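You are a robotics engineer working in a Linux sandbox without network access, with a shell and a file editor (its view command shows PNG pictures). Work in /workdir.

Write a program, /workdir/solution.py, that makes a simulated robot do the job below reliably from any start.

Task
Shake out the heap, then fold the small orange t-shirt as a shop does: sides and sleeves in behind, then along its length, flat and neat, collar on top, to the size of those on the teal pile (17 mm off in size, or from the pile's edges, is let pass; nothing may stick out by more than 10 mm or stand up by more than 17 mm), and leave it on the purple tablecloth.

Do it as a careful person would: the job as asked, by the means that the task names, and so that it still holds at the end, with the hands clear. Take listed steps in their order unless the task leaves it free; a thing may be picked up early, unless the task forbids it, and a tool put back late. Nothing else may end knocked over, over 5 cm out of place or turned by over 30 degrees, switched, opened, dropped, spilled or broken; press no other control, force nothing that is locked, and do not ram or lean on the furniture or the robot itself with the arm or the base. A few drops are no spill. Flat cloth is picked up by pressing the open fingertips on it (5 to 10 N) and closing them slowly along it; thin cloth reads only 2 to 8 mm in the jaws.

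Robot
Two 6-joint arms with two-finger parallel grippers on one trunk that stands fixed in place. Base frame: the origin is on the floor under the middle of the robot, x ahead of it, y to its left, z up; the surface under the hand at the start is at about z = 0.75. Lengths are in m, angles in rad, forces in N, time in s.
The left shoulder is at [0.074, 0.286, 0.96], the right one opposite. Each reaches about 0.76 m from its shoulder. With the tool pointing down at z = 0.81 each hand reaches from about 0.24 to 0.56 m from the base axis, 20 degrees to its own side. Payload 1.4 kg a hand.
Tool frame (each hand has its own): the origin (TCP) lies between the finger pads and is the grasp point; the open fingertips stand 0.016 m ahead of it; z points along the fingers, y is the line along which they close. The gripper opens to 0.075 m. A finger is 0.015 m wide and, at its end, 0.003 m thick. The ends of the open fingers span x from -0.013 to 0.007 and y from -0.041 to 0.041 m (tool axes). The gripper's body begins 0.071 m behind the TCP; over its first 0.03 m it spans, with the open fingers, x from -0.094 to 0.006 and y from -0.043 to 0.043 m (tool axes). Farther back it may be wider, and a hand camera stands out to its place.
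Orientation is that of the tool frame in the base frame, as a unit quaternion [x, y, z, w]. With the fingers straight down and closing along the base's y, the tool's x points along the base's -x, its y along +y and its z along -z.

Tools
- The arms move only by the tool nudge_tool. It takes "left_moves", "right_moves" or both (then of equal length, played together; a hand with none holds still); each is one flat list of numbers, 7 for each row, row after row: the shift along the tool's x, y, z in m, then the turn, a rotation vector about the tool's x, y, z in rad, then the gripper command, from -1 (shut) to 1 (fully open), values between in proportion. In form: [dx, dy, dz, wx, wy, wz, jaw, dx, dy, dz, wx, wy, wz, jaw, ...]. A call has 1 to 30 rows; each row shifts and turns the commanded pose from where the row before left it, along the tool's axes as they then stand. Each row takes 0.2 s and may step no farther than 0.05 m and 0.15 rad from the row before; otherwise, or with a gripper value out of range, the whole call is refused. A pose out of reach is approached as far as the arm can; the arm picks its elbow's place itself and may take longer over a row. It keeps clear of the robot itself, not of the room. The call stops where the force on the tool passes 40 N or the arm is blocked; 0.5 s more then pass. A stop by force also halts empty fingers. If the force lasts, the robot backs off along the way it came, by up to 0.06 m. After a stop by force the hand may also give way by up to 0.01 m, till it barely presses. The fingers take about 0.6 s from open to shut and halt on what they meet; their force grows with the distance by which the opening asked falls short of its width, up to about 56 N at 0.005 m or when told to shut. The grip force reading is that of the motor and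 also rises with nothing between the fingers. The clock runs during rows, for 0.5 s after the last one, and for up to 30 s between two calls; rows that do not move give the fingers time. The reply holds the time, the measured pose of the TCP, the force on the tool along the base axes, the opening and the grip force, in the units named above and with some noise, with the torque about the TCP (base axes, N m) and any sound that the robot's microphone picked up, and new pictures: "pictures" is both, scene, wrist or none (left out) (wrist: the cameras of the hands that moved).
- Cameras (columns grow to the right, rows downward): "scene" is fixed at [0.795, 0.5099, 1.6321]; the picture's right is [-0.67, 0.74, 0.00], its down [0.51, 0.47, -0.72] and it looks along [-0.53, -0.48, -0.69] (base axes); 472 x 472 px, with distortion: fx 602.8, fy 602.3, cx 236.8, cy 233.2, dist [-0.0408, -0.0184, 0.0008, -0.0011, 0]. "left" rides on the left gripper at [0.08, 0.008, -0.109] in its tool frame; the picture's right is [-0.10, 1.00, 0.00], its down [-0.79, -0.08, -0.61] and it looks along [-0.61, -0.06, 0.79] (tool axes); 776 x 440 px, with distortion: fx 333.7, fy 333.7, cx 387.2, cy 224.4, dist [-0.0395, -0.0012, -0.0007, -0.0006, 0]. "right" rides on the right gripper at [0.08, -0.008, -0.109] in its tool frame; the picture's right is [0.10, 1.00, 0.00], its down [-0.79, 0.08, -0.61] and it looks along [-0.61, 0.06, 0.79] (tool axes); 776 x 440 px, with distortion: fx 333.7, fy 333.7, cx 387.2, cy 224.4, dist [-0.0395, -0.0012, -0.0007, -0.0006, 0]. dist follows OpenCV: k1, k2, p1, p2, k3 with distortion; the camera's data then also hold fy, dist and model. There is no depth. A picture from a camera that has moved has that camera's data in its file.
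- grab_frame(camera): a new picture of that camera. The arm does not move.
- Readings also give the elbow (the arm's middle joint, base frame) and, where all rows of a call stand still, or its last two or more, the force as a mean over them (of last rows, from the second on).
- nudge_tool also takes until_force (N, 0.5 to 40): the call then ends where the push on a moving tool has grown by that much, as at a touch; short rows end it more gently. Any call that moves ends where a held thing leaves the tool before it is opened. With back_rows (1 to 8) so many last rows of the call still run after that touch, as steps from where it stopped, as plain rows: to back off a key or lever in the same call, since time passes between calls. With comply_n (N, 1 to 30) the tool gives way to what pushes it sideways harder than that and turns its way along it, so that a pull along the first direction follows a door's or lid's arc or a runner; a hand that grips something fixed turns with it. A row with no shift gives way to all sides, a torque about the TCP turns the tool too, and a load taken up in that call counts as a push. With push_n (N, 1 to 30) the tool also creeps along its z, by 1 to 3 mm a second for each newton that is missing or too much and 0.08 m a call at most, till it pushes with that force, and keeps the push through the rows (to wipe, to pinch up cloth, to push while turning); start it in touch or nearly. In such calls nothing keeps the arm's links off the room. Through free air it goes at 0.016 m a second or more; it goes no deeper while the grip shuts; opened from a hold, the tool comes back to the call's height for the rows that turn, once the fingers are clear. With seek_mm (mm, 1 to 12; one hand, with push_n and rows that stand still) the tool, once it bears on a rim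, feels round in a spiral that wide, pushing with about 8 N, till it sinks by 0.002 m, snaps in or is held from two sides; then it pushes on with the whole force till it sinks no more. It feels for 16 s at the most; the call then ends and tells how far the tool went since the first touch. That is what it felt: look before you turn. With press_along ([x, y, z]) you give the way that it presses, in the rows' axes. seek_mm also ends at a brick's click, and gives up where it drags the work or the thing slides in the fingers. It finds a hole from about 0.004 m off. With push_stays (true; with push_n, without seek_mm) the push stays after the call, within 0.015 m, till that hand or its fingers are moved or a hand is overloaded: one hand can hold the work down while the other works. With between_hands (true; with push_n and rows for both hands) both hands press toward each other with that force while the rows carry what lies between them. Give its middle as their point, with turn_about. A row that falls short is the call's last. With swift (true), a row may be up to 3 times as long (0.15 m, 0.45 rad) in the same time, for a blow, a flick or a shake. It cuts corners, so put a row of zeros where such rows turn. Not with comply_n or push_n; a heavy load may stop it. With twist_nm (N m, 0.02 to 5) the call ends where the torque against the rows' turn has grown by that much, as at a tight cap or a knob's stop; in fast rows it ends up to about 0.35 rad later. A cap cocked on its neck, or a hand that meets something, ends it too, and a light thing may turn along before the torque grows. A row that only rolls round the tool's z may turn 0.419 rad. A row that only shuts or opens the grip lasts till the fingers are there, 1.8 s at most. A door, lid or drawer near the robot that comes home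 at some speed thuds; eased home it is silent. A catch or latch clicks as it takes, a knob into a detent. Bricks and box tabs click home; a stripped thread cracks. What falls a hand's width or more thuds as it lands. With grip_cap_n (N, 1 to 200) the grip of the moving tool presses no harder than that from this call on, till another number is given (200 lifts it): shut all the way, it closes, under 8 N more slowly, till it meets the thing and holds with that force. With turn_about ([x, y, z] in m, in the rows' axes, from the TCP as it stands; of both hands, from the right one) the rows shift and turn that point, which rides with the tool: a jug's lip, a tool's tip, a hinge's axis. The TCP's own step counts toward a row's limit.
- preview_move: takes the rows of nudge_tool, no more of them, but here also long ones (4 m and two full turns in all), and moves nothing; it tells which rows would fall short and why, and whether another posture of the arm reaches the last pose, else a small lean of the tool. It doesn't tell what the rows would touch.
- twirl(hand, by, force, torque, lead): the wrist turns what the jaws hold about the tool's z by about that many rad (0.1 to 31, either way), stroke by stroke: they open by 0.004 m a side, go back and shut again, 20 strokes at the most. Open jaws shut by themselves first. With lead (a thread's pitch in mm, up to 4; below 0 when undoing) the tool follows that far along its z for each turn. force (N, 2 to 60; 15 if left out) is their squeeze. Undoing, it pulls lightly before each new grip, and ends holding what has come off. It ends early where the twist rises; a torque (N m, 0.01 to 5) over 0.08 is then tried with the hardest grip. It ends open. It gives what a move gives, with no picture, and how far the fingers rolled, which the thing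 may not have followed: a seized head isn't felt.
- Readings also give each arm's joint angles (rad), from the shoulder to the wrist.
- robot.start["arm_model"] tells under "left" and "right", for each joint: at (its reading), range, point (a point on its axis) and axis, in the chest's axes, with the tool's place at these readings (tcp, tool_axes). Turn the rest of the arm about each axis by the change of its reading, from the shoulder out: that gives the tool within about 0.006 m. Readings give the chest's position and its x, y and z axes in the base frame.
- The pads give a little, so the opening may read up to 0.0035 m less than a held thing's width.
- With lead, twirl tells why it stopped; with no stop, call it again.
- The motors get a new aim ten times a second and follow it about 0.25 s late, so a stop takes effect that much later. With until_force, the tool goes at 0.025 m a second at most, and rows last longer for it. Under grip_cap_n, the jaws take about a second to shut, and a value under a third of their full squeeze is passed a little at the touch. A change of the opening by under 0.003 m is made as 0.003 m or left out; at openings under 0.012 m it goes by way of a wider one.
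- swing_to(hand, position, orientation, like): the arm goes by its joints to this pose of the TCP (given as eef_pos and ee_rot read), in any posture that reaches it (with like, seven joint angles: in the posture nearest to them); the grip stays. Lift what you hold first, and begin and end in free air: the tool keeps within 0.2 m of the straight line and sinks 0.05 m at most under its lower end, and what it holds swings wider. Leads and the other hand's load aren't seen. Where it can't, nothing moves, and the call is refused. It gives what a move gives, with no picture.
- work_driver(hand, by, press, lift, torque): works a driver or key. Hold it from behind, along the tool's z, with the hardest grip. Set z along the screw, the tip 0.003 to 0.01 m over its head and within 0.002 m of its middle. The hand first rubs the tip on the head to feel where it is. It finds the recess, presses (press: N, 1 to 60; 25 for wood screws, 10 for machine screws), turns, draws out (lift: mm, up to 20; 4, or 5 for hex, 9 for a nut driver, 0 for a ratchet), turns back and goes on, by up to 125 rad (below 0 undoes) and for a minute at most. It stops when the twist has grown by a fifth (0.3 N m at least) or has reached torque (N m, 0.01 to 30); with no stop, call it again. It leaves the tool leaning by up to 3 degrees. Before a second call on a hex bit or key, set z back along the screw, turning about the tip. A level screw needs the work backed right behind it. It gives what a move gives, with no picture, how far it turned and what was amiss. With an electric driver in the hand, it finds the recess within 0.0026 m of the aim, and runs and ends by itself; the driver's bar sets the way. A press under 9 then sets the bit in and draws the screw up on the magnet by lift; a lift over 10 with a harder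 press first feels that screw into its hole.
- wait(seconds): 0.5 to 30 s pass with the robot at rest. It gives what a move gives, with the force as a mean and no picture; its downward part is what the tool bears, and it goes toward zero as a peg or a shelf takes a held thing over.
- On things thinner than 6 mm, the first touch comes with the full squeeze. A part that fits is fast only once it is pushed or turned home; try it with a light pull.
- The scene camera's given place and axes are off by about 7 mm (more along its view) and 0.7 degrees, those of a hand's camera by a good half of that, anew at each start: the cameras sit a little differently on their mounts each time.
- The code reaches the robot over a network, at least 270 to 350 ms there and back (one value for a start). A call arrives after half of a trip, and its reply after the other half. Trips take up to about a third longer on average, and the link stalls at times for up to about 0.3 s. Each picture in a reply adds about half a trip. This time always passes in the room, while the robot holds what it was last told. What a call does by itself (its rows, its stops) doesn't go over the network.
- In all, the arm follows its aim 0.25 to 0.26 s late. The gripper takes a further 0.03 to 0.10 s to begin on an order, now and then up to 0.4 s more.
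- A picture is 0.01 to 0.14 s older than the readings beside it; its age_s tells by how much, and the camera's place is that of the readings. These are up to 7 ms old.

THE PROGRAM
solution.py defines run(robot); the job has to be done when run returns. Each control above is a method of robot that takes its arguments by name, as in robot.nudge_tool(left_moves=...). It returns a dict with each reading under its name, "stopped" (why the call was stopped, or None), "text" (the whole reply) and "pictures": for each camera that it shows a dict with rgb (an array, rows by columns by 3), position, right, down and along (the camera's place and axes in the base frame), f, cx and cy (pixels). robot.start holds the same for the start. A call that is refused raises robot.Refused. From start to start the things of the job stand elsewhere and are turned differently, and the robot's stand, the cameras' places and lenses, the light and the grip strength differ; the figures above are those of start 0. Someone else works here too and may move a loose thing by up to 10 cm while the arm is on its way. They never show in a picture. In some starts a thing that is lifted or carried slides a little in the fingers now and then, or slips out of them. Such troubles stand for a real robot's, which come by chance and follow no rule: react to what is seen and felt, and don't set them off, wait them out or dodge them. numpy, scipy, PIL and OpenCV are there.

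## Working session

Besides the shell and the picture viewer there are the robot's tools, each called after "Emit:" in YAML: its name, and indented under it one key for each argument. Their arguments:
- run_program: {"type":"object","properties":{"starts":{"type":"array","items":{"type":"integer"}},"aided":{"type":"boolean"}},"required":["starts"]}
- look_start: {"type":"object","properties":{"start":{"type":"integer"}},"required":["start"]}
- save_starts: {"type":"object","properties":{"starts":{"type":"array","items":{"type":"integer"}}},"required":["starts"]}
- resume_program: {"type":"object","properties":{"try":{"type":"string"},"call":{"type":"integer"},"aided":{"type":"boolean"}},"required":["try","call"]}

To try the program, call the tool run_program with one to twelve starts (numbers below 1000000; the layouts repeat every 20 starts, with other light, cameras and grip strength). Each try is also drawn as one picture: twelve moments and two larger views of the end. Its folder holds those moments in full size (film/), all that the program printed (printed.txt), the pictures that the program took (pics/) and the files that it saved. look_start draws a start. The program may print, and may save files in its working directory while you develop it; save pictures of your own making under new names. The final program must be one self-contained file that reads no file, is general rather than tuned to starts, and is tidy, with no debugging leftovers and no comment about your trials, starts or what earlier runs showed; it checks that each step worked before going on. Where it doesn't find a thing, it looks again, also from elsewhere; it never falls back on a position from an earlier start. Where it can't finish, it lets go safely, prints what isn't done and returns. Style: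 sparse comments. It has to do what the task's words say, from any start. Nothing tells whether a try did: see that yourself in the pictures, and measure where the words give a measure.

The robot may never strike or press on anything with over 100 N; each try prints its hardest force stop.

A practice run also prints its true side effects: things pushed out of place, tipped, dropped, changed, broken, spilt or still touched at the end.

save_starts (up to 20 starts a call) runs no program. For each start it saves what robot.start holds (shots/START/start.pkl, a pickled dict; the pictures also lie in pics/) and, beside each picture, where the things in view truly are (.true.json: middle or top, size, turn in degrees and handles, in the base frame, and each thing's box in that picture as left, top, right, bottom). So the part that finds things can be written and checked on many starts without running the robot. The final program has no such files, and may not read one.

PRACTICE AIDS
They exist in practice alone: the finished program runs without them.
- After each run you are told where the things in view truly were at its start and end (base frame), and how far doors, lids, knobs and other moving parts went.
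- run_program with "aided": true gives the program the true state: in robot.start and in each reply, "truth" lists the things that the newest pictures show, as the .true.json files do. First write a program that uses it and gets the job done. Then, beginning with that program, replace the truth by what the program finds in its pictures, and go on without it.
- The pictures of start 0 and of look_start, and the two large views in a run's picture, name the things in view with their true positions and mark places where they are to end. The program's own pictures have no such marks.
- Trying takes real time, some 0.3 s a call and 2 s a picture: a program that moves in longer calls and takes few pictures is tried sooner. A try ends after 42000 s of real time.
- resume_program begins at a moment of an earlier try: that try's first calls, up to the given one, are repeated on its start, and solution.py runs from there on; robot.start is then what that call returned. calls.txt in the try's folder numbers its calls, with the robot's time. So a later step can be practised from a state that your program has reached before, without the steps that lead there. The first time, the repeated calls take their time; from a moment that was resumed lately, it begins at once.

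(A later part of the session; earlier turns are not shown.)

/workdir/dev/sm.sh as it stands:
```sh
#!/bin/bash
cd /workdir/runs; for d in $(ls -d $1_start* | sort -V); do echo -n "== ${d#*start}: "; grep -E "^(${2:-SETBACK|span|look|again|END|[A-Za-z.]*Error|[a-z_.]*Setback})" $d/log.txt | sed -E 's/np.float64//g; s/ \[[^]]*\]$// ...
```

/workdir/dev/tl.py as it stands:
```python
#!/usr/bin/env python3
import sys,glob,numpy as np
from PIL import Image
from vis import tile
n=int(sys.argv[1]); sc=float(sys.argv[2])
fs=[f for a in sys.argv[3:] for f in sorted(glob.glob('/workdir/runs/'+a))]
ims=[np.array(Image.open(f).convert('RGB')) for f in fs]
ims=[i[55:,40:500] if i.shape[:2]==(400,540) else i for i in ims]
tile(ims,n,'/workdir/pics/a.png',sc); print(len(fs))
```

```bash
cd /workdir/dev; cat m_map.py m_shape.py
```

```text
CELL = 0.002
ORIGIN = np.array([0.1, -0.68])
GRID = ORIGIN + CELL * np.moveaxis(np.indices((400, 540)), 0, -1)


def cell_of(xy):
    return (np.asarray(xy)[..., :2] - ORIGIN) / CELL


def lookup(field, xy):
    return ndimage.map_coordinates(field, np.moveaxis(np.atleast_2d(cell_of(xy)), -1, 0), float, order=1, mode="nearest")


def top_down(view, image, height):
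    return view.sample(image, np.dstack([GRID, np.full(GRID.shape[:2], TABLE + height)]))


def disc(radius):
    size = 2 * int(round(radius / CELL)) + 1
    return cv2.getStructuringElement(cv2.MORPH_ELLIPSE, (size, size))


def largest(mask):
    labels, count = ndimage.label(mask)
    return labels == 1 + np.argmax(np.bincount(labels.ravel())[1:]) if count else mask


def outline(mask):
    contours = cv2.findContours(mask.astype(np.uint8), cv2.RETR_EXTERNAL, cv2.CHAIN_APPROX_NONE)[0]
    return ORIGIN + CELL * max(contours, key=len)[:, 0, ::-1]


def is_orange(rgb):
    r, g, b = np.moveaxis(cv2.GaussianBlur(rgb.astype(np.float32), (0, 0), 0.6) + 3, -1, 0)
    core = (r > 1.75 * b) & (g > 1.05 * b) & (r > 1.2 * g)
    return (r > 1.3 * b) & (cv2.dilate(core.astype(np.uint8), np.ones((5, 5))) > 0)


def is_teal(rgb):
    r, g, b = np.moveaxis(cv2.GaussianBlur(rgb.astype(np.float32), (0, 0), 0.6) + 3, -1, 0)
    return (g > 1.2 * r) & (b > 1.1 * r) & (g > 0.78 * b) & (b > 0.7 * g)


def survey(views, height=0.006):
    """The cells that some view shows as orange, and those that some view shows as bare tablecloth."""
    seen, bare = np.zeros((2, *GRID.shape[:2]), bool)
    for view in views:
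        orange = is_orange(view.rgb)
        purple = (cv2.dilate(is_purple(view.rgb).astype(np.uint8), np.ones((7, 7))) > 0) & ~orange
        seen |= top_down(view, orange * view.free, height) > 0.5
        bare |= top_down(view, purple * view.free, height) > 0.5
    return seen, bare


def footprint(views, height=0.006):
    seen, bare = survey(views, height)
    labels, count = ndimage.label(cv2.morphologyEx((seen & ~bare).astype(np.uint8), cv2.MORPH_OPEN, disc(0.002)))
    table = np.zeros(bare.shape, np.uint8)
    if bare.any():
        cv2.fillConvexPoly(table, cv2.convexHull(np.argwhere(bare)[:, ::-1]), 1)
    sizes = np.bincount(labels[cv2.erode(table, disc(0.02)) > 0], minlength=count + 2)[1:]
    if sizes.max() * CELL ** 2 < 0.001:
        raise Setback("the shirt is not in view")
    return ndimage.binary_fill_holes(labels == 1 + sizes.argmax())


class Corner:
    """A tip of the outline, the way it points, and the share of cloth around it."""

    def __init__(self, tip, outward, fullness=0.5, bite=0.017):
        self.tip, self.outward, self.fullness = tip, outward, fullness
        self.grip = tip - bite * outward


def corners(mask):
    edge = outline(mask)
    fullness = sum(lookup(cv2.filter2D(mask.astype(np.float32), -1, disc(r) / disc(r).sum()), edge) for r in (0.016, 0.036)) / 2
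    cloth, found = GRID[mask], []
    for i in np.argsort(fullness):
        if fullness[i] < 0.46 and all(np.linalg.norm(edge[i] - c.tip) > 0.035 for c in found):
            near = cloth[np.linalg.norm(cloth - edge[i], axis=1) < 0.036]
            found.append(Corner(edge[i], unit(edge[i] - near.mean(axis=0)), fullness[i]))
    return found


def local_shift(mask, view, point):
    """How far the cloth around a point lies from where the mask has it, and how well it then agrees."""
    seen, bare = survey([view])
    i, j = np.round(cell_of(point)).astype(int) + 50
    patch = np.pad(seen.astype(np.float32) - bare, 50)[i - 22:i + 23, j - 22:j + 23] * disc(0.044)
    around = np.pad(2 * mask.astype(np.float32) - 1, 50)[i - 32:i + 33, j - 32:j + 33]
    shifts = CELL * (10 - np.moveaxis(np.indices((21, 21)), 0, -1))
    scores = cv2.matchTemplate(around, patch, cv2.TM_CCORR) / max(np.abs(patch).sum(), 400) - np.linalg.norm(shifts, axis=2)
    return shifts.reshape(-1, 2)[scores.argmax()], scores.max() * (np.sum(patch > 0) > 100)


# Half of a child's t-shirt, from the hem to the collar, measured from the middle of the neck.
HALF = np.array([[0.155, -0.42], [0.159, -0.181], [0.195, -0.19], [0.25, -0.105], [0.2, -0.069], [0.135, -0.038],
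                 [0.061, -0.003], [0.052, 0.008], [0.028, -0.004]])
HEM, CUFF, SLEEVE = HALF[0], HALF[2:4].mean(axis=0), HALF[3]


def dense(polygon, step=0.006):
    return np.concatenate([np.linspace(a, b, 1 + int(np.linalg.norm(b - a) / step), endpoint=False)
                           for a, b in zip(polygon, np.roll(polygon, -1, axis=0))])


PATTERN = dense(np.r_[HALF, HALF[::-1] * [-1, 1]])


def filled(polygons):
    canvas = np.zeros(GRID.shape[:2], np.uint8)
    for polygon in polygons:
        cv2.fillPoly(canvas, [np.round(16 * cell_of(polygon)[:, ::-1]).astype(np.int32)], 1, shift=4)
    return canvas.view(bool)


def middle(mask):
    moments = cv2.moments(mask.astype(np.uint8), True)
    return ORIGIN + CELL * np.array([moments["m01"], moments["m10"]]) / moments["m00"]


class Lie:
    """The pattern as it lies on the table: (x, y, angle), and (angle, offset) of one crease if it is doubled over."""

    def __init__(self, shape, values, mask=None):
        self.shape, self.values = shape, np.array(values, float)
        self.axes = turn(values[2] * UP)[:2, :2].T
        self.creased = len(values) > 3
        self.normal, self.offset = (turn(values[3] * UP)[:2, 0], values[4]) if self.creased else (np.zeros(2), 1)
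        if mask is not None:
            own = self.silhouette()
            self.match = np.count_nonzero(own & mask) / np.count_nonzero(own | mask)

    def beyond(self, points):
        return (points @ self.normal - self.offset)[..., None]

    def place(self, points):
        points = np.asarray(points, float)
        return self.values[:2] + (points - 2 * np.maximum(self.beyond(points), 0) * self.normal) @ self.axes

    def silhouette(self):
        limits = (np.maximum, np.minimum)[:1 + self.creased]
        return filled([self.place(self.shape - limit(self.beyond(self.shape), 0) * self.normal) for limit in limits])

    def refined(self, mask):
        steps = np.diag([0.015, 0.015, 0.08, 0.08, 0.015][:len(self.values)])
        best = minimize(lambda v: -Lie(self.shape, v, mask).match, self.values, method="Nelder-Mead",
                        options={"initial_simplex": [self.values, *(self.values + steps)], "xatol": 5e-4, "fatol": 5e-4})
        return Lie(self.shape, best.x, mask)

    def free_corner(self, point, tips):
        """The tip of the outline that is this corner of the pattern, if no other layer lies there."""
        facing = point - 2 * self.beyond(point) * self.normal
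        inside = cv2.pointPolygonTest(self.shape.astype(np.float32), tuple(facing), True)
        if np.linalg.norm(facing - point) > 0.09 and inside > -0.025:
            return None
        near = [c for c in tips if np.linalg.norm(c.tip - self.place(point)) < 0.055]
        return min(near, key=lambda c: np.linalg.norm(c.tip - self.place(point)) + 0.15 * c.fullness, default=None)


def fit_lie(mask, shape=PATTERN, crease=(), angles=np.radians(range(0, 360, 15))):
    centre = middle(Lie(shape, [0.5, 0.1, 0, *crease]).silhouette()) - [0.5, 0.1]
    tries = [Lie(shape, [*(middle(mask) - turn(a * UP)[:2, :2] @ centre), a, *crease], mask) for a in angles]
    return max((lie.refined(mask) for lie in sorted(tries, key=lambda lie: -lie.match)[:2]), key=lambda lie: lie.match)


def recognise(mask):
    lies = [fit_lie(mask)]
    for a, b in ((SLEEVE, SLEEVE), (HEM, SLEEVE), (SLEEVE, HEM)):
        normal = unit(across(a - b * [-1, 1]))
        lies.append(fit_lie(mask, crease=(heading(normal), normal @ a)))
    return max(lies, key=lambda lie: lie.match - 0.04 * lie.creased)


def shows_print(views, mask):
    inner = cv2.erode(mask.astype(np.uint8), disc(0.02)) > 0
    return np.sum(inner & ~survey(views)[0]) * CELL ** 2 > 0.0006


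def edge_between(mask, a, b, band=0.025):
    """The two points moved sideways onto the straight line that fits the outline between them."""
    along, length = unit(b - a), np.linalg.norm(b - a)
    t, off = ((outline(mask) - a) @ np.array([along, across(along)]).T).T
    near = (t > 0.01) & (t < length - 0.01) & (np.abs(off) < band)
    if near.sum() < 0.3 * length / CELL:
        raise Setback("an edge of the shirt is not where it should be")
    share, off = t[near] / length, off[near]
    ends = least_squares(lambda e: e[0] + (e[1] - e[0]) * share - off, [np.median(off)] * 2, loss="soft_l1", f_scale=0.001).x
    return np.array([a, b]) + np.outer(ends, across(along))
```

```bash
cd /workdir/dev; cat m_hands.py m_open.py
```

```text
OVERVIEW = {"left": np.array([-0.24, 0.17, 0.91, 1.36, 0.55, 1.92]), "right": np.array([-0.77, -0.18, 1.91, 1.35, 0.6, 1.91])}
TOUCH = TABLE + TIP
OPENING = 0.044
YAWS = np.radians(range(-180, 180, 10))
LEANS = np.radians([0, 10, 20, 27, 33, 38, -10, -20])


class Hands:
    """Looking, pinching, stretching and letting go."""

    def __init__(self, robot):
        self.rig = Rig(robot)
        self.holding = set()
        self.taken = {}

    def calibrate(self):
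        rig = self.rig
        views = self.look()
        stations = [((0.42, 0.22, 1.2), -0.9, 0.5), ((0.56, 0.1, 1.0), -0.2, 0.3), ((0.46, 0.2, 0.98), -1.3, -0.1),
                    ((0.3, 0.16, 0.98), -0.6, -0.1), ((0.36, 0.1, 0.97), 0.2, -0.2), ((0.42, 0.12, 0.97), 0.7, -0.1)]
        for (x, y, z), yaw, lean in stations:
            self.go({h: (np.array([x, SIDE[h] * (y + 0.06) - 0.06, z]), grip_frame(SIDE[h] * yaw, lean)) for h in HANDS})
            views += [rig.view(h) for h in HANDS]
        agreeing = calibrate(views, rig.flex)
        note("calibrated", agreeing, rig.flex["left"].values[:6], rig.flex["right"].values[:6])  # DEV
        for hand, arm in rig.arms.items():
            arm.limits = arm.limits + rig.flex[hand].values[:6, None]
        rig.take_readings(HANDS)
        return views

    def go(self, poses, jaws=None):
        rig = self.rig
        rig.swing({h: rig.arms[h].solve(p, rig.reachable(h, p, rot))[0] for h, (p, rot) in poses.items()}, jaws)

    def look(self, hands=HANDS):
        self.rig.swing({h: OVERVIEW[h] for h in hands}, dict.fromkeys(hands, -1.0))
        return [self.rig.view(h) for h in hands]

    def options(self, hand, p, rated):
        """The best of the (cost, yaw, lean) that the arm can take at p and above it."""
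        poses = ((cost, p, grip_frame(yaw, lean)) for cost, yaw, lean in sorted(rated))
        return list(itertools.islice((g for g in poses if all(self.rig.can(hand, p + z * UP, g[2], 0.08) for z in (0, 0.08))), 36))

    def best_poses(self, options):
        held = {h: self.rig.aim[h] for h in self.holding}
        best = np.inf, None
        for choice in sorted(itertools.product(*options.values()), key=lambda grips: sum(g[0] for g in grips)):
            cost, poses = sum(g[0] for g in choice), {h: g[1:] for h, g in zip(options, choice)}
            if cost > best[0]:
                break
            gap = 1 if len({**held, **poses}) == 1 else min(
                self.rig.arms_gap({**held, **{h: (p + z * UP, rot) for h, (p, rot) in poses.items()}}) for z in (0, 0.08))
            cost += 25 * max(0, 0.05 - gap)
            if gap > 0.02 and cost < best[0]:
                best = cost, poses
        return best

    def plan_grips(self, targets):
        rated = [(np.sin(skew) ** 2 + 0.5 * (abs(skew) > 1.6) + (lean - 0.3 * (abs(skew) > 1.6)) ** 2, skew, lean)
                 for skew in YAWS for lean in LEANS]
        return self.best_poses({h: self.options(h, at(c.grip, TOUCH), [(r[0], heading(c.outward) + r[1], r[2]) for r in rated])
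                                for h, c in targets.items()})

    def plan_upright(self, wishes):
        """For each hand's (position, yaw), the rotation nearest to fingers down at that yaw."""
        poses = self.best_poses({h: self.options(h, p, [(a * a + 2 * b * b, yaw + a, b) for a in YAWS for b in LEANS])
                                 for h, (p, yaw) in wishes.items()})[1]
        if poses is None:
            raise Setback("the cloth cannot be put down where it belongs")
        return {h: rot for h, (_, rot) in poses.items()}

    def take(self, mask, targets, hover=0.08, opening=OPENING):
        poses = self.plan_grips(targets)[1]
        if poses is None:
            raise Setback("the corner is out of reach")
        self.go({h: (p + hover * UP, rot) for h, (p, rot) in poses.items()}, dict.fromkeys(poses, jaw_for(opening)))
        for hand, (p, rot) in poses.items():
            shift, agreement = local_shift(mask, self.rig.view(hand), targets[hand].tip)
            note("  hover", hand, p[:2], shift, round(agreement, 2), "yaw", round(np.degrees(heading(-rot[:, 0]))), "out", round(np.degrees(heading(targets[hand].outward))), "lean", round(np.degrees(np.arcsin(-rot[2, 0]))))  # DEV
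            if agreement < 0.65:
                raise Setback("the shirt is no longer where it was seen")
            poses[hand] = p + at(shift, 0), rot
        self.taken.update(poses)
        self.pinch(poses, opening)

    def touch(self, poses, force):
        rig = self.rig
        rig.move({h: [(p + 0.03 * UP, rot), (p + 0.002 * UP, rot)] for h, (p, rot) in poses.items()}, 0.025)
        rig.play({h: [(*rig.aim[h], rig.jaw[h])] * 4 for h in poses}, push_n=force)

    def pinch(self, poses, opening):
        rig = self.rig
        self.touch(poses, 6)
        self.holding |= set(poses)
        rig.play({h: [(*rig.aim[h], jaw_for(w)) for w in np.linspace(opening, 0, 6)[1:]] for h in poses}, push_n=6)

    def lift(self, shifts):
        self.rig.move({h: [(self.taken[h][0] + shift, self.taken[h][1])] for h, shift in shifts.items()}, 0.02)
        self.rig.take_readings(shifts)
        self.check_hold()

    def check_hold(self):
        for hand in self.holding:
            if self.rig.width(hand) < 0.0007:
                raise Setback(f"the {hand} hand has lost the cloth")

    def carry(self, ways, step=0.048):
        self.rig.move(ways, step)
        self.check_hold()

    def shake(self, depth):
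        rig = self.rig
        rig.play({h: [(rig.aim[h][0] - d * UP, rig.aim[h][1], -1.0) for d in [depth, 0] * 3] for h in self.holding}, swift=True)
        self.check_hold()

    def span(self):
        return np.linalg.norm(self.rig.pose("left")[0] - self.rig.pose("right")[0])

    def stretch(self):
        """Draws the hands apart until the cloth holds them back; returns the length of cloth between them."""
        rig = self.rig
        line = unit(rig.aim["left"][0] - rig.aim["right"][0])
        slack = np.linalg.norm(rig.aim["left"][0] - rig.aim["right"][0]) - self.span()
        while self.span() < 0.53:
            self.carry({h: [(rig.aim[h][0] + SIDE[h] * 0.018 * line, rig.aim[h][1])] for h in HANDS})
            lag = np.linalg.norm(rig.aim["left"][0] - rig.aim["right"][0]) - self.span() - min(slack, 0.004)
            note("  stretch", round(self.span(), 3), round(lag, 3))  # DEV
            if lag > 0.012:
                break
        return self.span() - 0.035

    def let_go(self, hands=HANDS, away=None, opening=OPENING):
        rig = self.rig
        hands = [h for h in hands if h in self.holding]
        self.holding -= set(hands)
        if hands:
            away = away or dict.fromkeys(hands, (0, 0))
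            rig.play({h: [(*rig.aim[h], jaw_for(opening))] for h in hands})
            rig.move({h: [(rig.aim[h][0] + at(away[h], z), rig.aim[h][1]) for z in (0.02, 0.08)] for h in hands}, 0.03)


SLEEVE_ENDS = np.array([[0.245, 0.02], [0.29, -0.44]])
SIDE_ENDS = np.array([[0.24, -0.01], [0.225, -0.33]])


class Opener(Hands):
    """Gets the shirt from a heap to lying open on its face."""

    def facing_out(self, hand, xy, z):
        return at(xy, z), grip_frame(heading(np.subtract(xy[:2], self.rig.arms[hand].base)))

    def pick_up(self, mask, targets, hover=0.08):
        self.take(mask, targets, hover)
        self.lift(dict.fromkeys(targets, 0.04 * UP))

    def shake_out(self, mask):
        """Shakes the shirt from one corner, takes the end that hung lowest as well, and spreads it between the two."""
        rated = [(c.fullness - np.linalg.norm(c.tip - middle(mask)) + 0.15 * self.plan_grips({h: c})[0], h, c)
                 for c in corners(mask)[:8] for h in HANDS]
        rated = [(r[0] - 0.25 * (r[1] == OPT.get("first")), *r[1:]) for r in rated]  # DEV
        _, hand, corner = min(rated, key=lambda r: r[0])
        other = OTHER[hand]
        self.rig.swing({other: np.r_[-1.0, OVERVIEW[other][1:]]})
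        self.pick_up(mask, {hand: corner}, hover=0.12)
        top, end = {"left": ((0.44, -0.14), (0.29, 0.2)), "right": ((0.43, 0.07), (0.29, -0.3))}[hand]
        self.carry({hand: [self.facing_out(hand, (self.rig.aim[hand][0][:2] + top) / 2, 1.08), self.facing_out(hand, top, 1.3)]})
        self.shake(0.08)
        self.carry({hand: [self.facing_out(hand, top, 1.26), (at(end, 0.88), grip_frame(SIDE[hand] * 0.9))]}, 0.04)
        views = self.look([other])
        mask, along = footprint(views), unit(np.subtract(top, end))
        tail = max(corners(mask), key=lambda c: (c.tip - end) @ along - 0.25 * c.fullness)
        draw("tail", views, corners(mask), [tail])  # DEV
        self.pick_up(mask, {other: tail})
        self.spread()

    def spread(self):
        centre, line = SLEEVE_ENDS.mean(axis=0), unit(SLEEVE_ENDS[0] - SLEEVE_ENDS[1])
        rots = {h: grip_frame(SIDE[h] * 0.9) for h in HANDS}
        self.carry({h: [(at(centre + [0.1, 0] + SIDE[h] * min(self.span(), 0.43) / 2 * line, 1.0), rots[h])] for h in HANDS})
        span = self.stretch()
        note("span", round(span, 3))  # DEV
        self.lay({h: centre + SIDE[h] * span / 2 * line for h in HANDS}, rots, 0.33)

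    def lay_from_side(self, mask, targets, ends=SIDE_ENDS):
        self.pick_up(mask, targets)
        turned = heading(ends[0] - ends[1]) - heading(targets["left"].tip - targets["right"].tip)
        self.lay(dict(zip(HANDS, ends)), {h: turn(turned * UP) @ self.taken[h][1] for h in HANDS}, 0.48)

    def lay(self, ends, rots, depth):
        """Shakes the hanging shirt, swings it forward and draws it back over the table."""
        rig = self.rig
        rots = self.plan_upright({h: (at(ends[h], TOUCH), yaw_of(rots[h])) for h in HANDS})
        forward, top = unit(across(ends["right"] - ends["left"])), depth + 0.04
        far = max(d for d in np.arange(0.2, depth + 0.09, 0.01)
                  if all(np.linalg.norm(at(ends[h] + d * forward, TOUCH + top) - rig.arms[h].points[1]) < 0.72 for h in HANDS))
        raised = {h: rig.reachable(h, at(ends[h] + far * forward, TOUCH + top), rots[h]) for h in HANDS}

        def through(*stations):
            return {h: [(at(ends[h] + ahead * forward, TOUCH + height), rot[h]) for ahead, height, rot in stations] for h in HANDS}

        self.carry(through((0.15, 0.2, rots), (far - 0.17, top + 0.04, raised)))
        self.shake(0.07)
        self.carry(through((far, top, raised), (0.07, 0.04, rots), (0, 0.008, rots)))
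        self.let_go()

    def choose_corners(self, lie, mask):
        """Best is a hem corner with its sleeve; failing that, a pair that leads there."""
        tips = corners(mask)
        hem, sleeve = ({s: lie.free_corner(point * [s, 1], tips) for s in (1, -1)} for point in (HEM, SLEEVE))
        for kind, pairs in (("side", [(hem[s], sleeve[s]) for s in (1, -1)]),
                            ("wide", [(sleeve[s], sleeve[-s]) for s in (1, -1)] + [(hem[s], sleeve[-s]) for s in (1, -1)])):
            rated = [(self.plan_grips(dict(zip(HANDS, pair)))[0], pair) for pair in pairs if all(pair)]
            cost, pair = min(rated, key=lambda r: r[0], default=(np.inf, None))
            if cost < np.inf:
                return kind, dict(zip(HANDS, pair))
        return None, None

    def open_out(self):
        for _ in range(OPT.get("rounds", 12)):
            try:
                self.let_go()
                views = self.look()
                mask = footprint(views)
                lie = recognise(mask)
                note("look", round(lie.match, 3), "creased", lie.creased, "print", shows_print(views, mask), lie.values)  # DEV
                draw("look", views, corners(mask), polys=[lie.place(PATTERN)])  # DEV
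                if not lie.creased and lie.match > 0.88:
                    if not shows_print(views, mask):
                        return lie, mask
                    self.turn_over(lie, mask)
                    continue
                kind, targets = self.choose_corners(lie, mask) if lie.match > 0.84 else (None, None)
                if kind == "side":
                    self.lay_from_side(mask, targets)
                elif kind == "wide":
                    self.pick_up(mask, targets)
                    self.spread()
                else:
                    self.shake_out(mask)
            except Setback as setback:
                note("SETBACK", setback)  # DEV
        raise Setback("the shirt would not lie open")

    def side_corners(self, lie, mask, side, sleeve=SLEEVE):
        tips = corners(mask)
        targets = {"left": lie.free_corner(HEM * [side, 1], tips), "right": lie.free_corner(SLEEVE * [side, 1], tips)}
        if not all(targets.values()):
            raise Setback("a corner of the shirt is hidden")
        return targets

    def turn_over(self, lie, mask):
        targets = self.side_corners(lie, mask, np.sign(lie.axes[0, 0]))
        sleeve = targets["right"]
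        for bite in np.arange(0.017, 0.09, 0.01):
            targets["right"] = Corner(sleeve.tip, sleeve.outward, bite=bite)
            if self.plan_grips(targets)[1]:
                break
        self.lay_from_side(mask, targets)
```

```bash
cd /workdir/dev; cat m_fold.py e5.py devtools.py dv.py
```

```text
class Folder(Opener):
    """Folds the shirt that lies on its face, its hem to the left."""

    width, length = 0.189, 0.229

    def find_again(self, lie, folded):
        views = self.look()
        mask = footprint(views)
        limits = [s * (self.width / 2 if s in folded else 1) for s in (-1, 1)]
        lie = fit_lie(mask, np.c_[np.clip(PATTERN[:, 0], *limits), PATTERN[:, 1]], angles=lie.values[2] + np.linspace(-0.6, 0.6, 9))
        note("again", folded, round(lie.match, 3), lie.values)  # DEV
        draw(f"fold{len(folded)}", views, polys=[lie.place(lie.shape)])  # DEV
        return lie, mask

    def side_line(self, lie, offset):
        return lie.place([[offset, HEM[1]], [offset, -0.03]])

    def fold_over(self, line, height, rest, spare, opening=0.036):
        """Carries what the hands have taken to its mirror image in the line."""
        normal = at(unit(across(line[1] - line[0])), 0)
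        way = normal * np.sign((at(line[0], 0) - self.taken["left"][0]) @ normal)
        travel = {h: 2 * (at(line[0], 0) - p) @ way - spare for h, (p, _) in self.taken.items()}
        ends = {h: p + travel[h] * way + rest * UP for h, (p, _) in self.taken.items()}
        rots = self.plan_upright({h: (ends[h], yaw_of(self.taken[h][1])) for h in HANDS})
        ways = {}
        for hand in HANDS:
            rise, last = min(height, 0.4 * travel[hand]), (ends[hand], rots[hand])
            shares = rise / travel[hand], 1 - 0.7 * rise / travel[hand]
            ways[hand] = [(at(p, TOUCH + rise), rot) for p, rot in self.rig.blend(hand, self.taken[hand], last, shares)] + [last]
        self.lift(dict.fromkeys(HANDS, 0.015 * way + 0.025 * UP))
        self.carry(ways, 0.02)
        self.let_go(away=dict.fromkeys(HANDS, 0.008 * way), opening=opening)

    def slide(self, mask, lie, goal, spots):
        """Moves the shirt over the table under the fingertips."""
        rig = self.rig
        targets = {h: Corner(lie.place(spot), OPT["slide_out"], bite=0) for h, spot in zip(HANDS, spots)}
        poses = self.plan_grips(targets)[1]
        if poses is None:
            raise Setback("the shirt is out of reach")
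        self.go({h: (p + 0.06 * UP, rot) for h, (p, rot) in poses.items()}, dict.fromkeys(poses, jaw_for(OPT["slide_open"])))
        self.touch({h: (p + 0.004 * UP, rot) for h, (p, rot) in poses.items()}, OPT["slide_n"])
        turned = turn((goal.values[2] - lie.values[2]) * UP)
        rig.move({h: [(at(goal.place(spot), rig.aim[h][0][2]), turned @ rig.aim[h][1])] for h, spot in zip(HANDS, spots)},
                 0.012, push_n=OPT["slide_n"])
        rig.move({h: [(rig.aim[h][0] + 0.07 * UP, rig.aim[h][1])] for h in HANDS}, 0.03)
        rig.take_readings(HANDS)

    def fold_sides(self, lie, mask):
        near, half = -np.sign(lie.axes[0, 0]), self.width / 2
        self.take(mask, self.side_corners(lie, mask, near), opening=OPT["open"])
        note("line", self.side_line(lie, near * half).ravel())  # DEV
        self.fold_over(self.side_line(lie, near * half), 0.08, 0.012, 0.008)
        lie, mask = self.find_again(lie, [near])
        note("edge", edge_between(mask, *self.side_line(lie, near * half)).ravel())  # DEV
        self.slide(mask, lie, Lie(PATTERN, [0.375, -0.275, np.pi]), [[near * (half - OPT["slide_in"]), v] for v in (-0.37, -0.07)])
        lie, mask = self.find_again(lie, [near])
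        line = edge_between(mask, *self.side_line(lie, near * half)) - near * self.width * lie.axes[0]
        note("line", line.ravel())  # DEV
        self.take(mask, self.side_corners(lie, mask, -near), opening=OPT["open"])
        self.fold_over(line, 0.08, 0.014, 0.008)
        return self.find_again(lie, [near, -near])

    def fold_length(self, lie, mask):
        edges = sorted((edge_between(mask, *self.side_line(lie, s * self.width / 2)) for s in (1, -1)), key=lambda e: e[0, 0])
        along = unit(sum(e[1] - e[0] for e in edges))
        border = outline(mask)
        top = np.max(border @ along)
        note("edges", np.ravel(edges), "widths", np.linalg.norm(edges[0] - edges[1], axis=1), "len", np.ptp(border @ along))  # DEV
        targets = {}
        for hand, edge, other in zip(HANDS, edges, edges[::-1]):
            inward = unit(other[1] - edge[1])
            lane = border[np.abs((border - edge[1]) @ inward - OPT["top_in"]) < 0.003]
            targets[hand] = Corner(lane[np.argmax(lane @ along)], along, bite=OPT["top_bite"])
        targets["right"].outward = turn(OPT["top_yaw"] * UP)[:2, 0]
        self.take(mask, targets, opening=OPT["top_open"])
        line = np.array([e[1] + (top - self.length - e[1] @ along) * along for e in edges])
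        note("line", line.ravel())  # DEV
        self.fold_over(line, OPT["top_h"], 0.018, 0.02)
def options(k):
    OPT.update(first='right' if k%3 else 'left', rounds=6, open=[0.044,0.034][k%2], slide_out=np.array([[1.,0],[0,-1.]][k//2%2]), slide_open=0.06, slide_n=[4,2][k//4%2], slide_in=[0.06,0.03][k//2%2],
      top_in=0.022, top_bite=[0.016,0.024][k//3%2], top_yaw=[1.4,0.4][k//2%2], top_open=[0.034,0.044][k%2], top_h=[0.06,0.1][k//6%2])
def closeups(w,tag):
    views=w.look(); m=middle(footprint(views))
    for x,y,z,yaw in ((0.0,0.1,0.99,-1.0),(-0.08,0.12,0.9,-0.9)):
        w.go({h:(at(m+[x,SIDE[h]*(y+0.04)],z),grip_frame(SIDE[h]*yaw if h=='left' else 1.0,-0.2)) for h in HANDS}); views+=[w.rig.view(h) for h in HANDS]
    draw(tag,views); note(tag,SPY[0].shirt)
def body(robot,k):
    options(k); note(OPT)
    w=Folder(robot); v=w.calibrate(); save_cal(w)
    lie,mask=w.open_out()
    lie,mask=w.fold_sides(lie,mask)
    w.fold_length(lie,mask)
    closeups(w,'end')
def run(robot): dev_run(robot,body)


import os, pickle, time, traceback, json
np.set_printoptions(precision=3, suppress=True, linewidth=200)
_LOG = open('log.txt', 'a', buffering=1)
def log(*a): print(*a, file=_LOG)
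class Spy:
    def __init__(s, robot):
        s.r = robot; s.start = dict(robot.start); s.Refused = robot.Refused; s.n = 0; s.t0 = time.time(); s.rec = []; s.shirt = None; s.tag = ''
        if 'arm_model' not in s.start:
            s.start['arm_model'] = pickle.load(open('/workdir/shots/0/start.pkl', 'rb'))['arm_model']
        s.see(s.start)
    def see(s, r):
        for t in r.get('truth') or []:
            if 'orange' in t['name']: s.shirt = t; return t
    def __getattr__(s, name):
        def f(**k):
            r = getattr(s.r, name)(**k); s.n += 1; t = s.see(r)
            o = f"#{s.n} [{time.time()-s.t0:5.0f}|{r.get('time',0):6.1f}] {name[:5]} {s.tag} " + ' '.join(f"{a}={len(b)//7 if a.endswith('moves') else b}" for a, b in k.items())
            for h in HANDS:
                if h + '_moves' in k and h + '_eef_pos' in r: o += f" | {h[0]} {np.array(r[h+'_eef_pos'])} F={r[h+'_wrist_force']} w={r[h+'_width']*1000:.1f} g={r[h+'_grip_force']}"
            extra = [l for l in r['text'].split('\n') if not l.startswith(('left_', 'right_', 'chest', 'time', 'left joints', 'right joints'))]
            log(o, *extra)
            if t and name == 'grab_frame': log('      truth', t['own_corners'], t.get('neck'), t['lies_open'], t['top_z'])
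            s.rec.append((s.n, name, k, s.tag, {a: ({c: {x: y for x, y in p.items() if x != 'rgb'} for c, p in b.items()} if a == 'pictures' else b) for a, b in r.items()}))
            return r
        return f
    def save(s): pickle.dump(s.rec, open('rec.pkl', 'wb'))
def layout(robot):
    p = (robot.start['pictures'].get('scene') or robot.grab_frame(camera='scene')['pictures']['scene'])['position']
    return int(np.argmin([np.linalg.norm(p - json.load(open(f'/workdir/shots/{i}/pics/000_scene.json'))['position']) for i in range(20)]))
cv2.setNumThreads(1)
note = log
SPY = []; _DN = [0]
def draw(tag, views, a=(), b=(), polys=()):
    _DN[0] += 1; name = f'd{_DN[0]:02d}_{tag}'; t = SPY[0].shirt if SPY else None
    if 'hover' not in tag: pickle.dump(([dict(v.__dict__, flex=None, free=np.packbits(v.free), rgb=cv2.imencode('.png', v.rgb)[1]) for v in views], t, SPY[0].n), open(name + '.pkl', 'wb'))
    im = top_down(views[0], views[0].rgb, 0.006).astype(np.uint8)
    px = lambda p: tuple(int(round(x)) for x in cell_of(np.array(p))[::-1])
    for cs, col in ((a, (255, 255, 255)), (b, (0, 255, 0))):
        for c in cs: cv2.line(im, px(c.tip), px(c.tip + 0.025 * c.outward), col)
    for P in polys: cv2.polylines(im, [np.array([px(p) for p in P])], True, (0, 255, 255))
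    im = np.ascontiguousarray(im[::-1, ::-1])
    if t:
        for k, p in zip('ABSTn', t['own_corners'] + [t['neck']]):
            u, v = px(p); cv2.putText(im, k, (im.shape[1] - u - 4, im.shape[0] - v + 4), 0, 0.4, (0, 0, 0))
    cv2.putText(im, f'{os.path.basename(os.getcwd())} {name} #{SPY[0].n}', (60, 70), 0, 0.5, (255, 255, 255))
    cv2.imwrite(name + '.png', im[..., ::-1]); log('   ->', name)
def dev_run(robot, body):
    k = layout(robot) if robot.start['time'] == 0 else -1
    robot = Spy(robot); SPY.append(robot); log(os.getcwd(), k)
    try: body(robot, k)
    except Exception: log(traceback.format_exc())
    finally: robot.save(); log('END cpu', round(time.process_time()))
def save_cal(w): pickle.dump({h: w.rig.flex[h].values for h in HANDS}, open('cal.pkl', 'wb'))
def load_cal(w, run):
    for h, v in pickle.load(open(f'/workdir/runs/{run}/cal.pkl', 'rb')).items():
        w.rig.flex[h].values = v; w.rig.arms[h].limits = w.rig.arms[h].limits + v[:6, None]
    w.rig.take_readings(HANDS); save_cal(w)
import pickle,glob,cv2,numpy as np
import lib
from lib import *
from vis import tile
lib.note=print; lib.draw=lambda *a,**k:None
np.set_printoptions(precision=3,suppress=True,linewidth=180)
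def loadv(f):
    f=sorted(glob.glob('/workdir/runs/'+f+'*.pkl'))[0] if not f.startswith('/') else f
    ds,t,n=pickle.load(open(f,'rb')); vs=[]
    for d in ds:
        v=View.__new__(View); v.__dict__.update(d); v.rgb=cv2.imdecode(d['rgb'],1); v.free=np.unpackbits(d['free']).reshape(v.rgb.shape[:2]); vs.append(v)
    return vs,t,n
def orth(v,x,y,res=0.001,h=0.005,grid=True):
    X,Y=np.meshgrid(np.arange(x[1],x[0],-res),np.arange(y[1],y[0],-res),indexing='ij')
    px=np.clip(v.pixels(np.stack([X,Y,np.full_like(X,0.75+h)],-1)),-9,9999).astype(np.float32)
    return cv2.remap(v.rgb,px,None,cv2.INTER_CUBIC)
A='/workdir/pics/a.png'
```

```bash
cd /workdir/dev; ./sm.sh 011; python3 tl.py 4 1 '011_start4/d*look.png' '011_start11/d*look.png'
```

```text
== 0: look 0.499 C;SETBACK the shirt is no longer where it was seen;look 0.496 C;SETBACK the shirt is no longer where it was seen;look 0.502 C;SETBACK the shirt is no longer where it was seen;look 0.504 C;SETBACK the shirt is no longer where it was seen;look 0.508 C;SETBACK the shirt is no longer where it was seen;look 0.501 C;SETBACK the shirt is no longer where it was seen;END cpu 28;
== 1: look 0.36 C;span 0.414;look 0.915 C;look 0.846 C P;span 0.484;look 0.825 C;span 0.471;look 0.802 C;span 0.512;look 0.928 C P;span 0.452;END cpu 32;
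== 2: look 0.507 C;span 0.401;look 0.569 C;span 0.461;look 0.561 C P;span 0.44;look 0.85 C;span 0.488;look 0.911 C;span 0.44;look 0.909 C;END cpu 28;
== 3: look 0.485 C;SETBACK the shirt is no longer where it was seen;look 0.489 C;SETBACK the shirt is no longer where it was seen;look 0.499 C;SETBACK the shirt is no longer where it was seen;look 0.495 C;SETBACK the shirt is no longer where it was seen;look 0.5 C;SETBACK the shirt is no longer where it was seen;look 0.488 C;SETBACK the shirt is no longer where it was seen;END cpu 27;
== 4: look 0.575 C;span 0.478;look 0.953 C;look 0.832 F;SETBACK stopped in row 1 (left hand): the force on the tool passed its limit at 40 N (the ;look 0.742 C;span 0.458;look 0.933 C;look 0.796 C;span 0.497;END cpu 36;
== 5: look 0.531 C;SETBACK stopped in row 4 (right hand): the held thing left the tool; the commanded pose is;look 0.526 C;span 0.342;look 0.841 C;look 0.906 C P;look 0.819 C;span 0.482;look 0.824 C;span 0.445;END cpu 32;
== 6: look 0.535 C;span 0.466;look 0.961 C P;look 0.8 F P;span 0.466;look 0.784 C;span 0.497;look 0.652 C;span 0.474;look 0.599 C;span 0.459;END cpu 35;
== 7: look 0.514 C;span 0.396;look 0.867 C;look 0.837 C P;span 0.47;look 0.734 C;span 0.465;look 0.828 C;span 0.503;look 0.904 C P;span 0.482;END cpu 34;
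== 8: look 0.549 C;span 0.478;look 0.941 C;look 0.904 C;span 0.489;look 0.938 C;look 0.797 C;span 0.459;look 0.88 C;span 0.411;END cpu 32;
== 9: look 0.485 C;SETBACK the shirt is no longer where it was seen;look 0.483 C;SETBACK the shirt is no longer where it was seen;look 0.484 C;SETBACK the shirt is no longer where it was seen;look 0.48 C;SETBACK the shirt is no longer where it was seen;look 0.487 C;SETBACK the shirt is no longer where it was seen;look 0.486 C;SETBACK the shirt is no longer where it was seen;END cpu 25;
== 10: look 0.566 C;span 0.475;look 0.953 C;look 0.799 C;span 0.517;look 0.961 C;look 0.851 C;look 0.843 C P;span 0.52;END cpu 35;
== 11: look 0.537 C;span 0.47;look 0.936 C;look 0.732 C;span 0.497;look 0.919 C;look 0.857 F P;look 0.879 F;SETBACK stopped in row 3 (right hand): the held thing left the tool; the commanded pose is;END cpu 29;
12
```

View /workdir/pics/a.png

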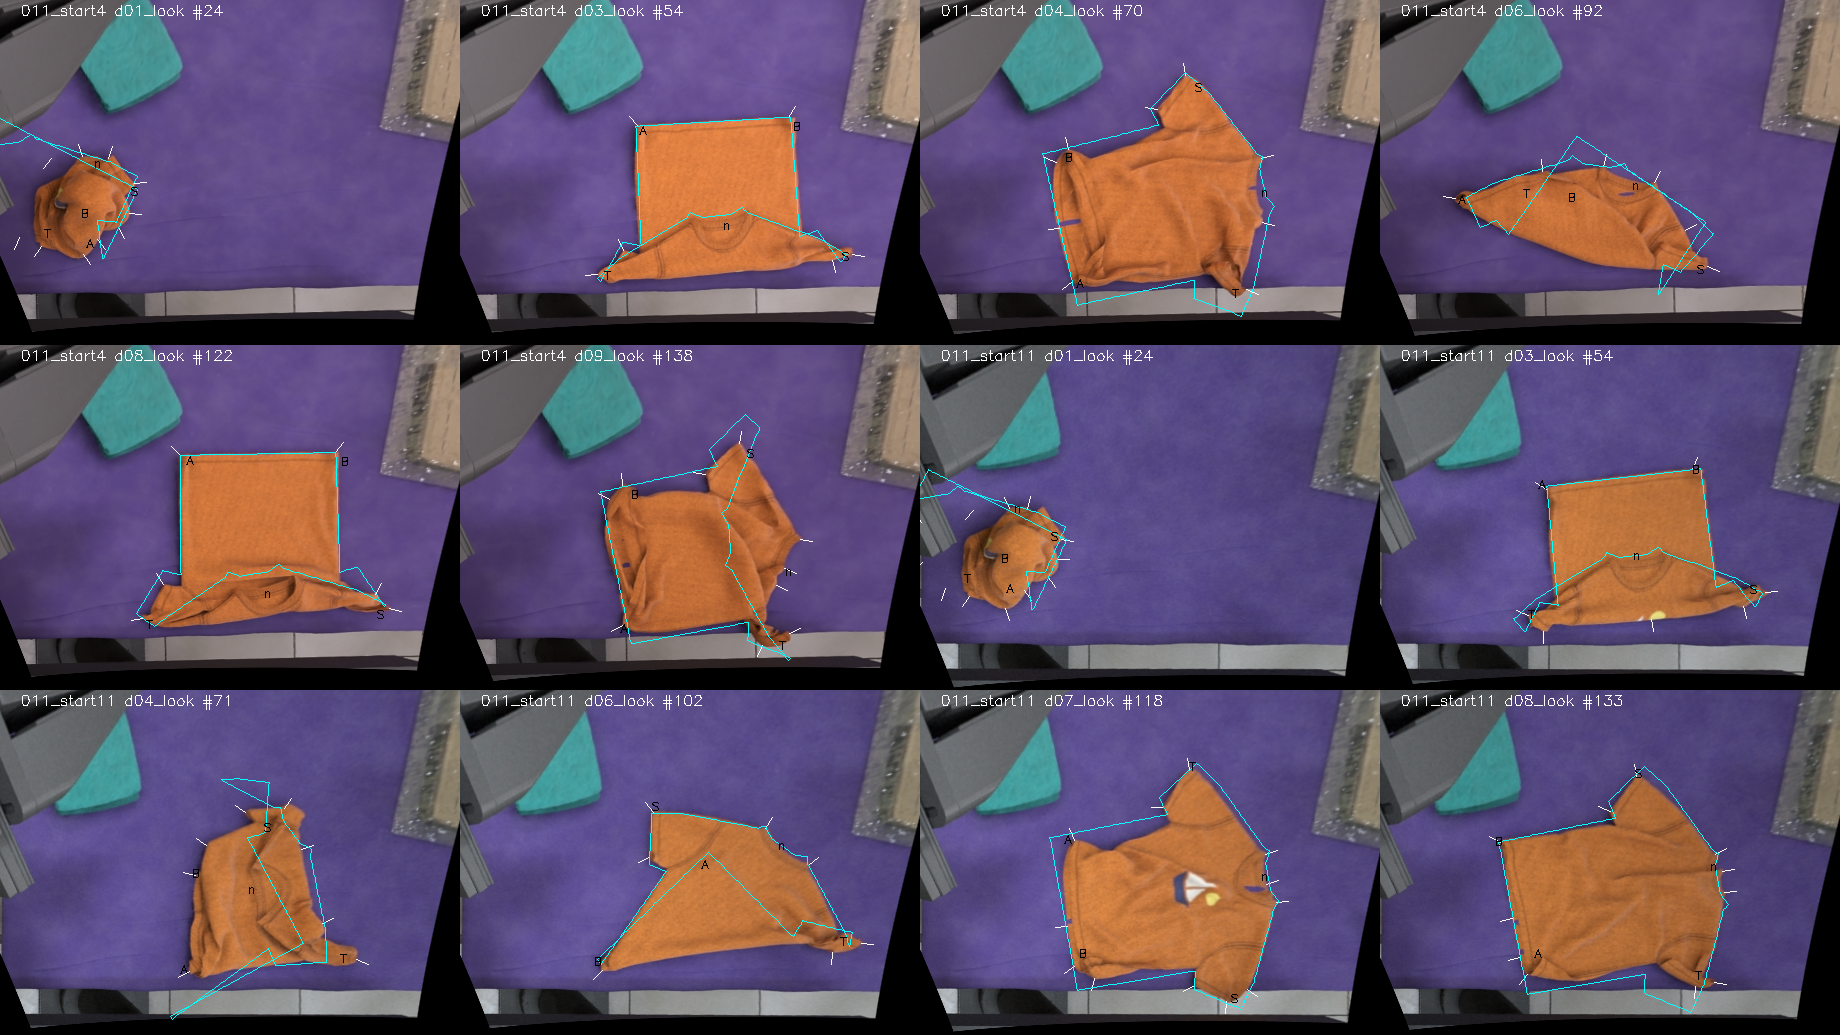

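```bash
cd /workdir/dev; python3 tl.py 6 0.7 '011_start1/d*look.png' '011_start2/d*look.png' '011_start5/d*look.png' '011_start6/d*look.png' '011_start7/d*look.png' '011_start8/d*look.png' '011_start10/d*look.png'
```

```text
42
```

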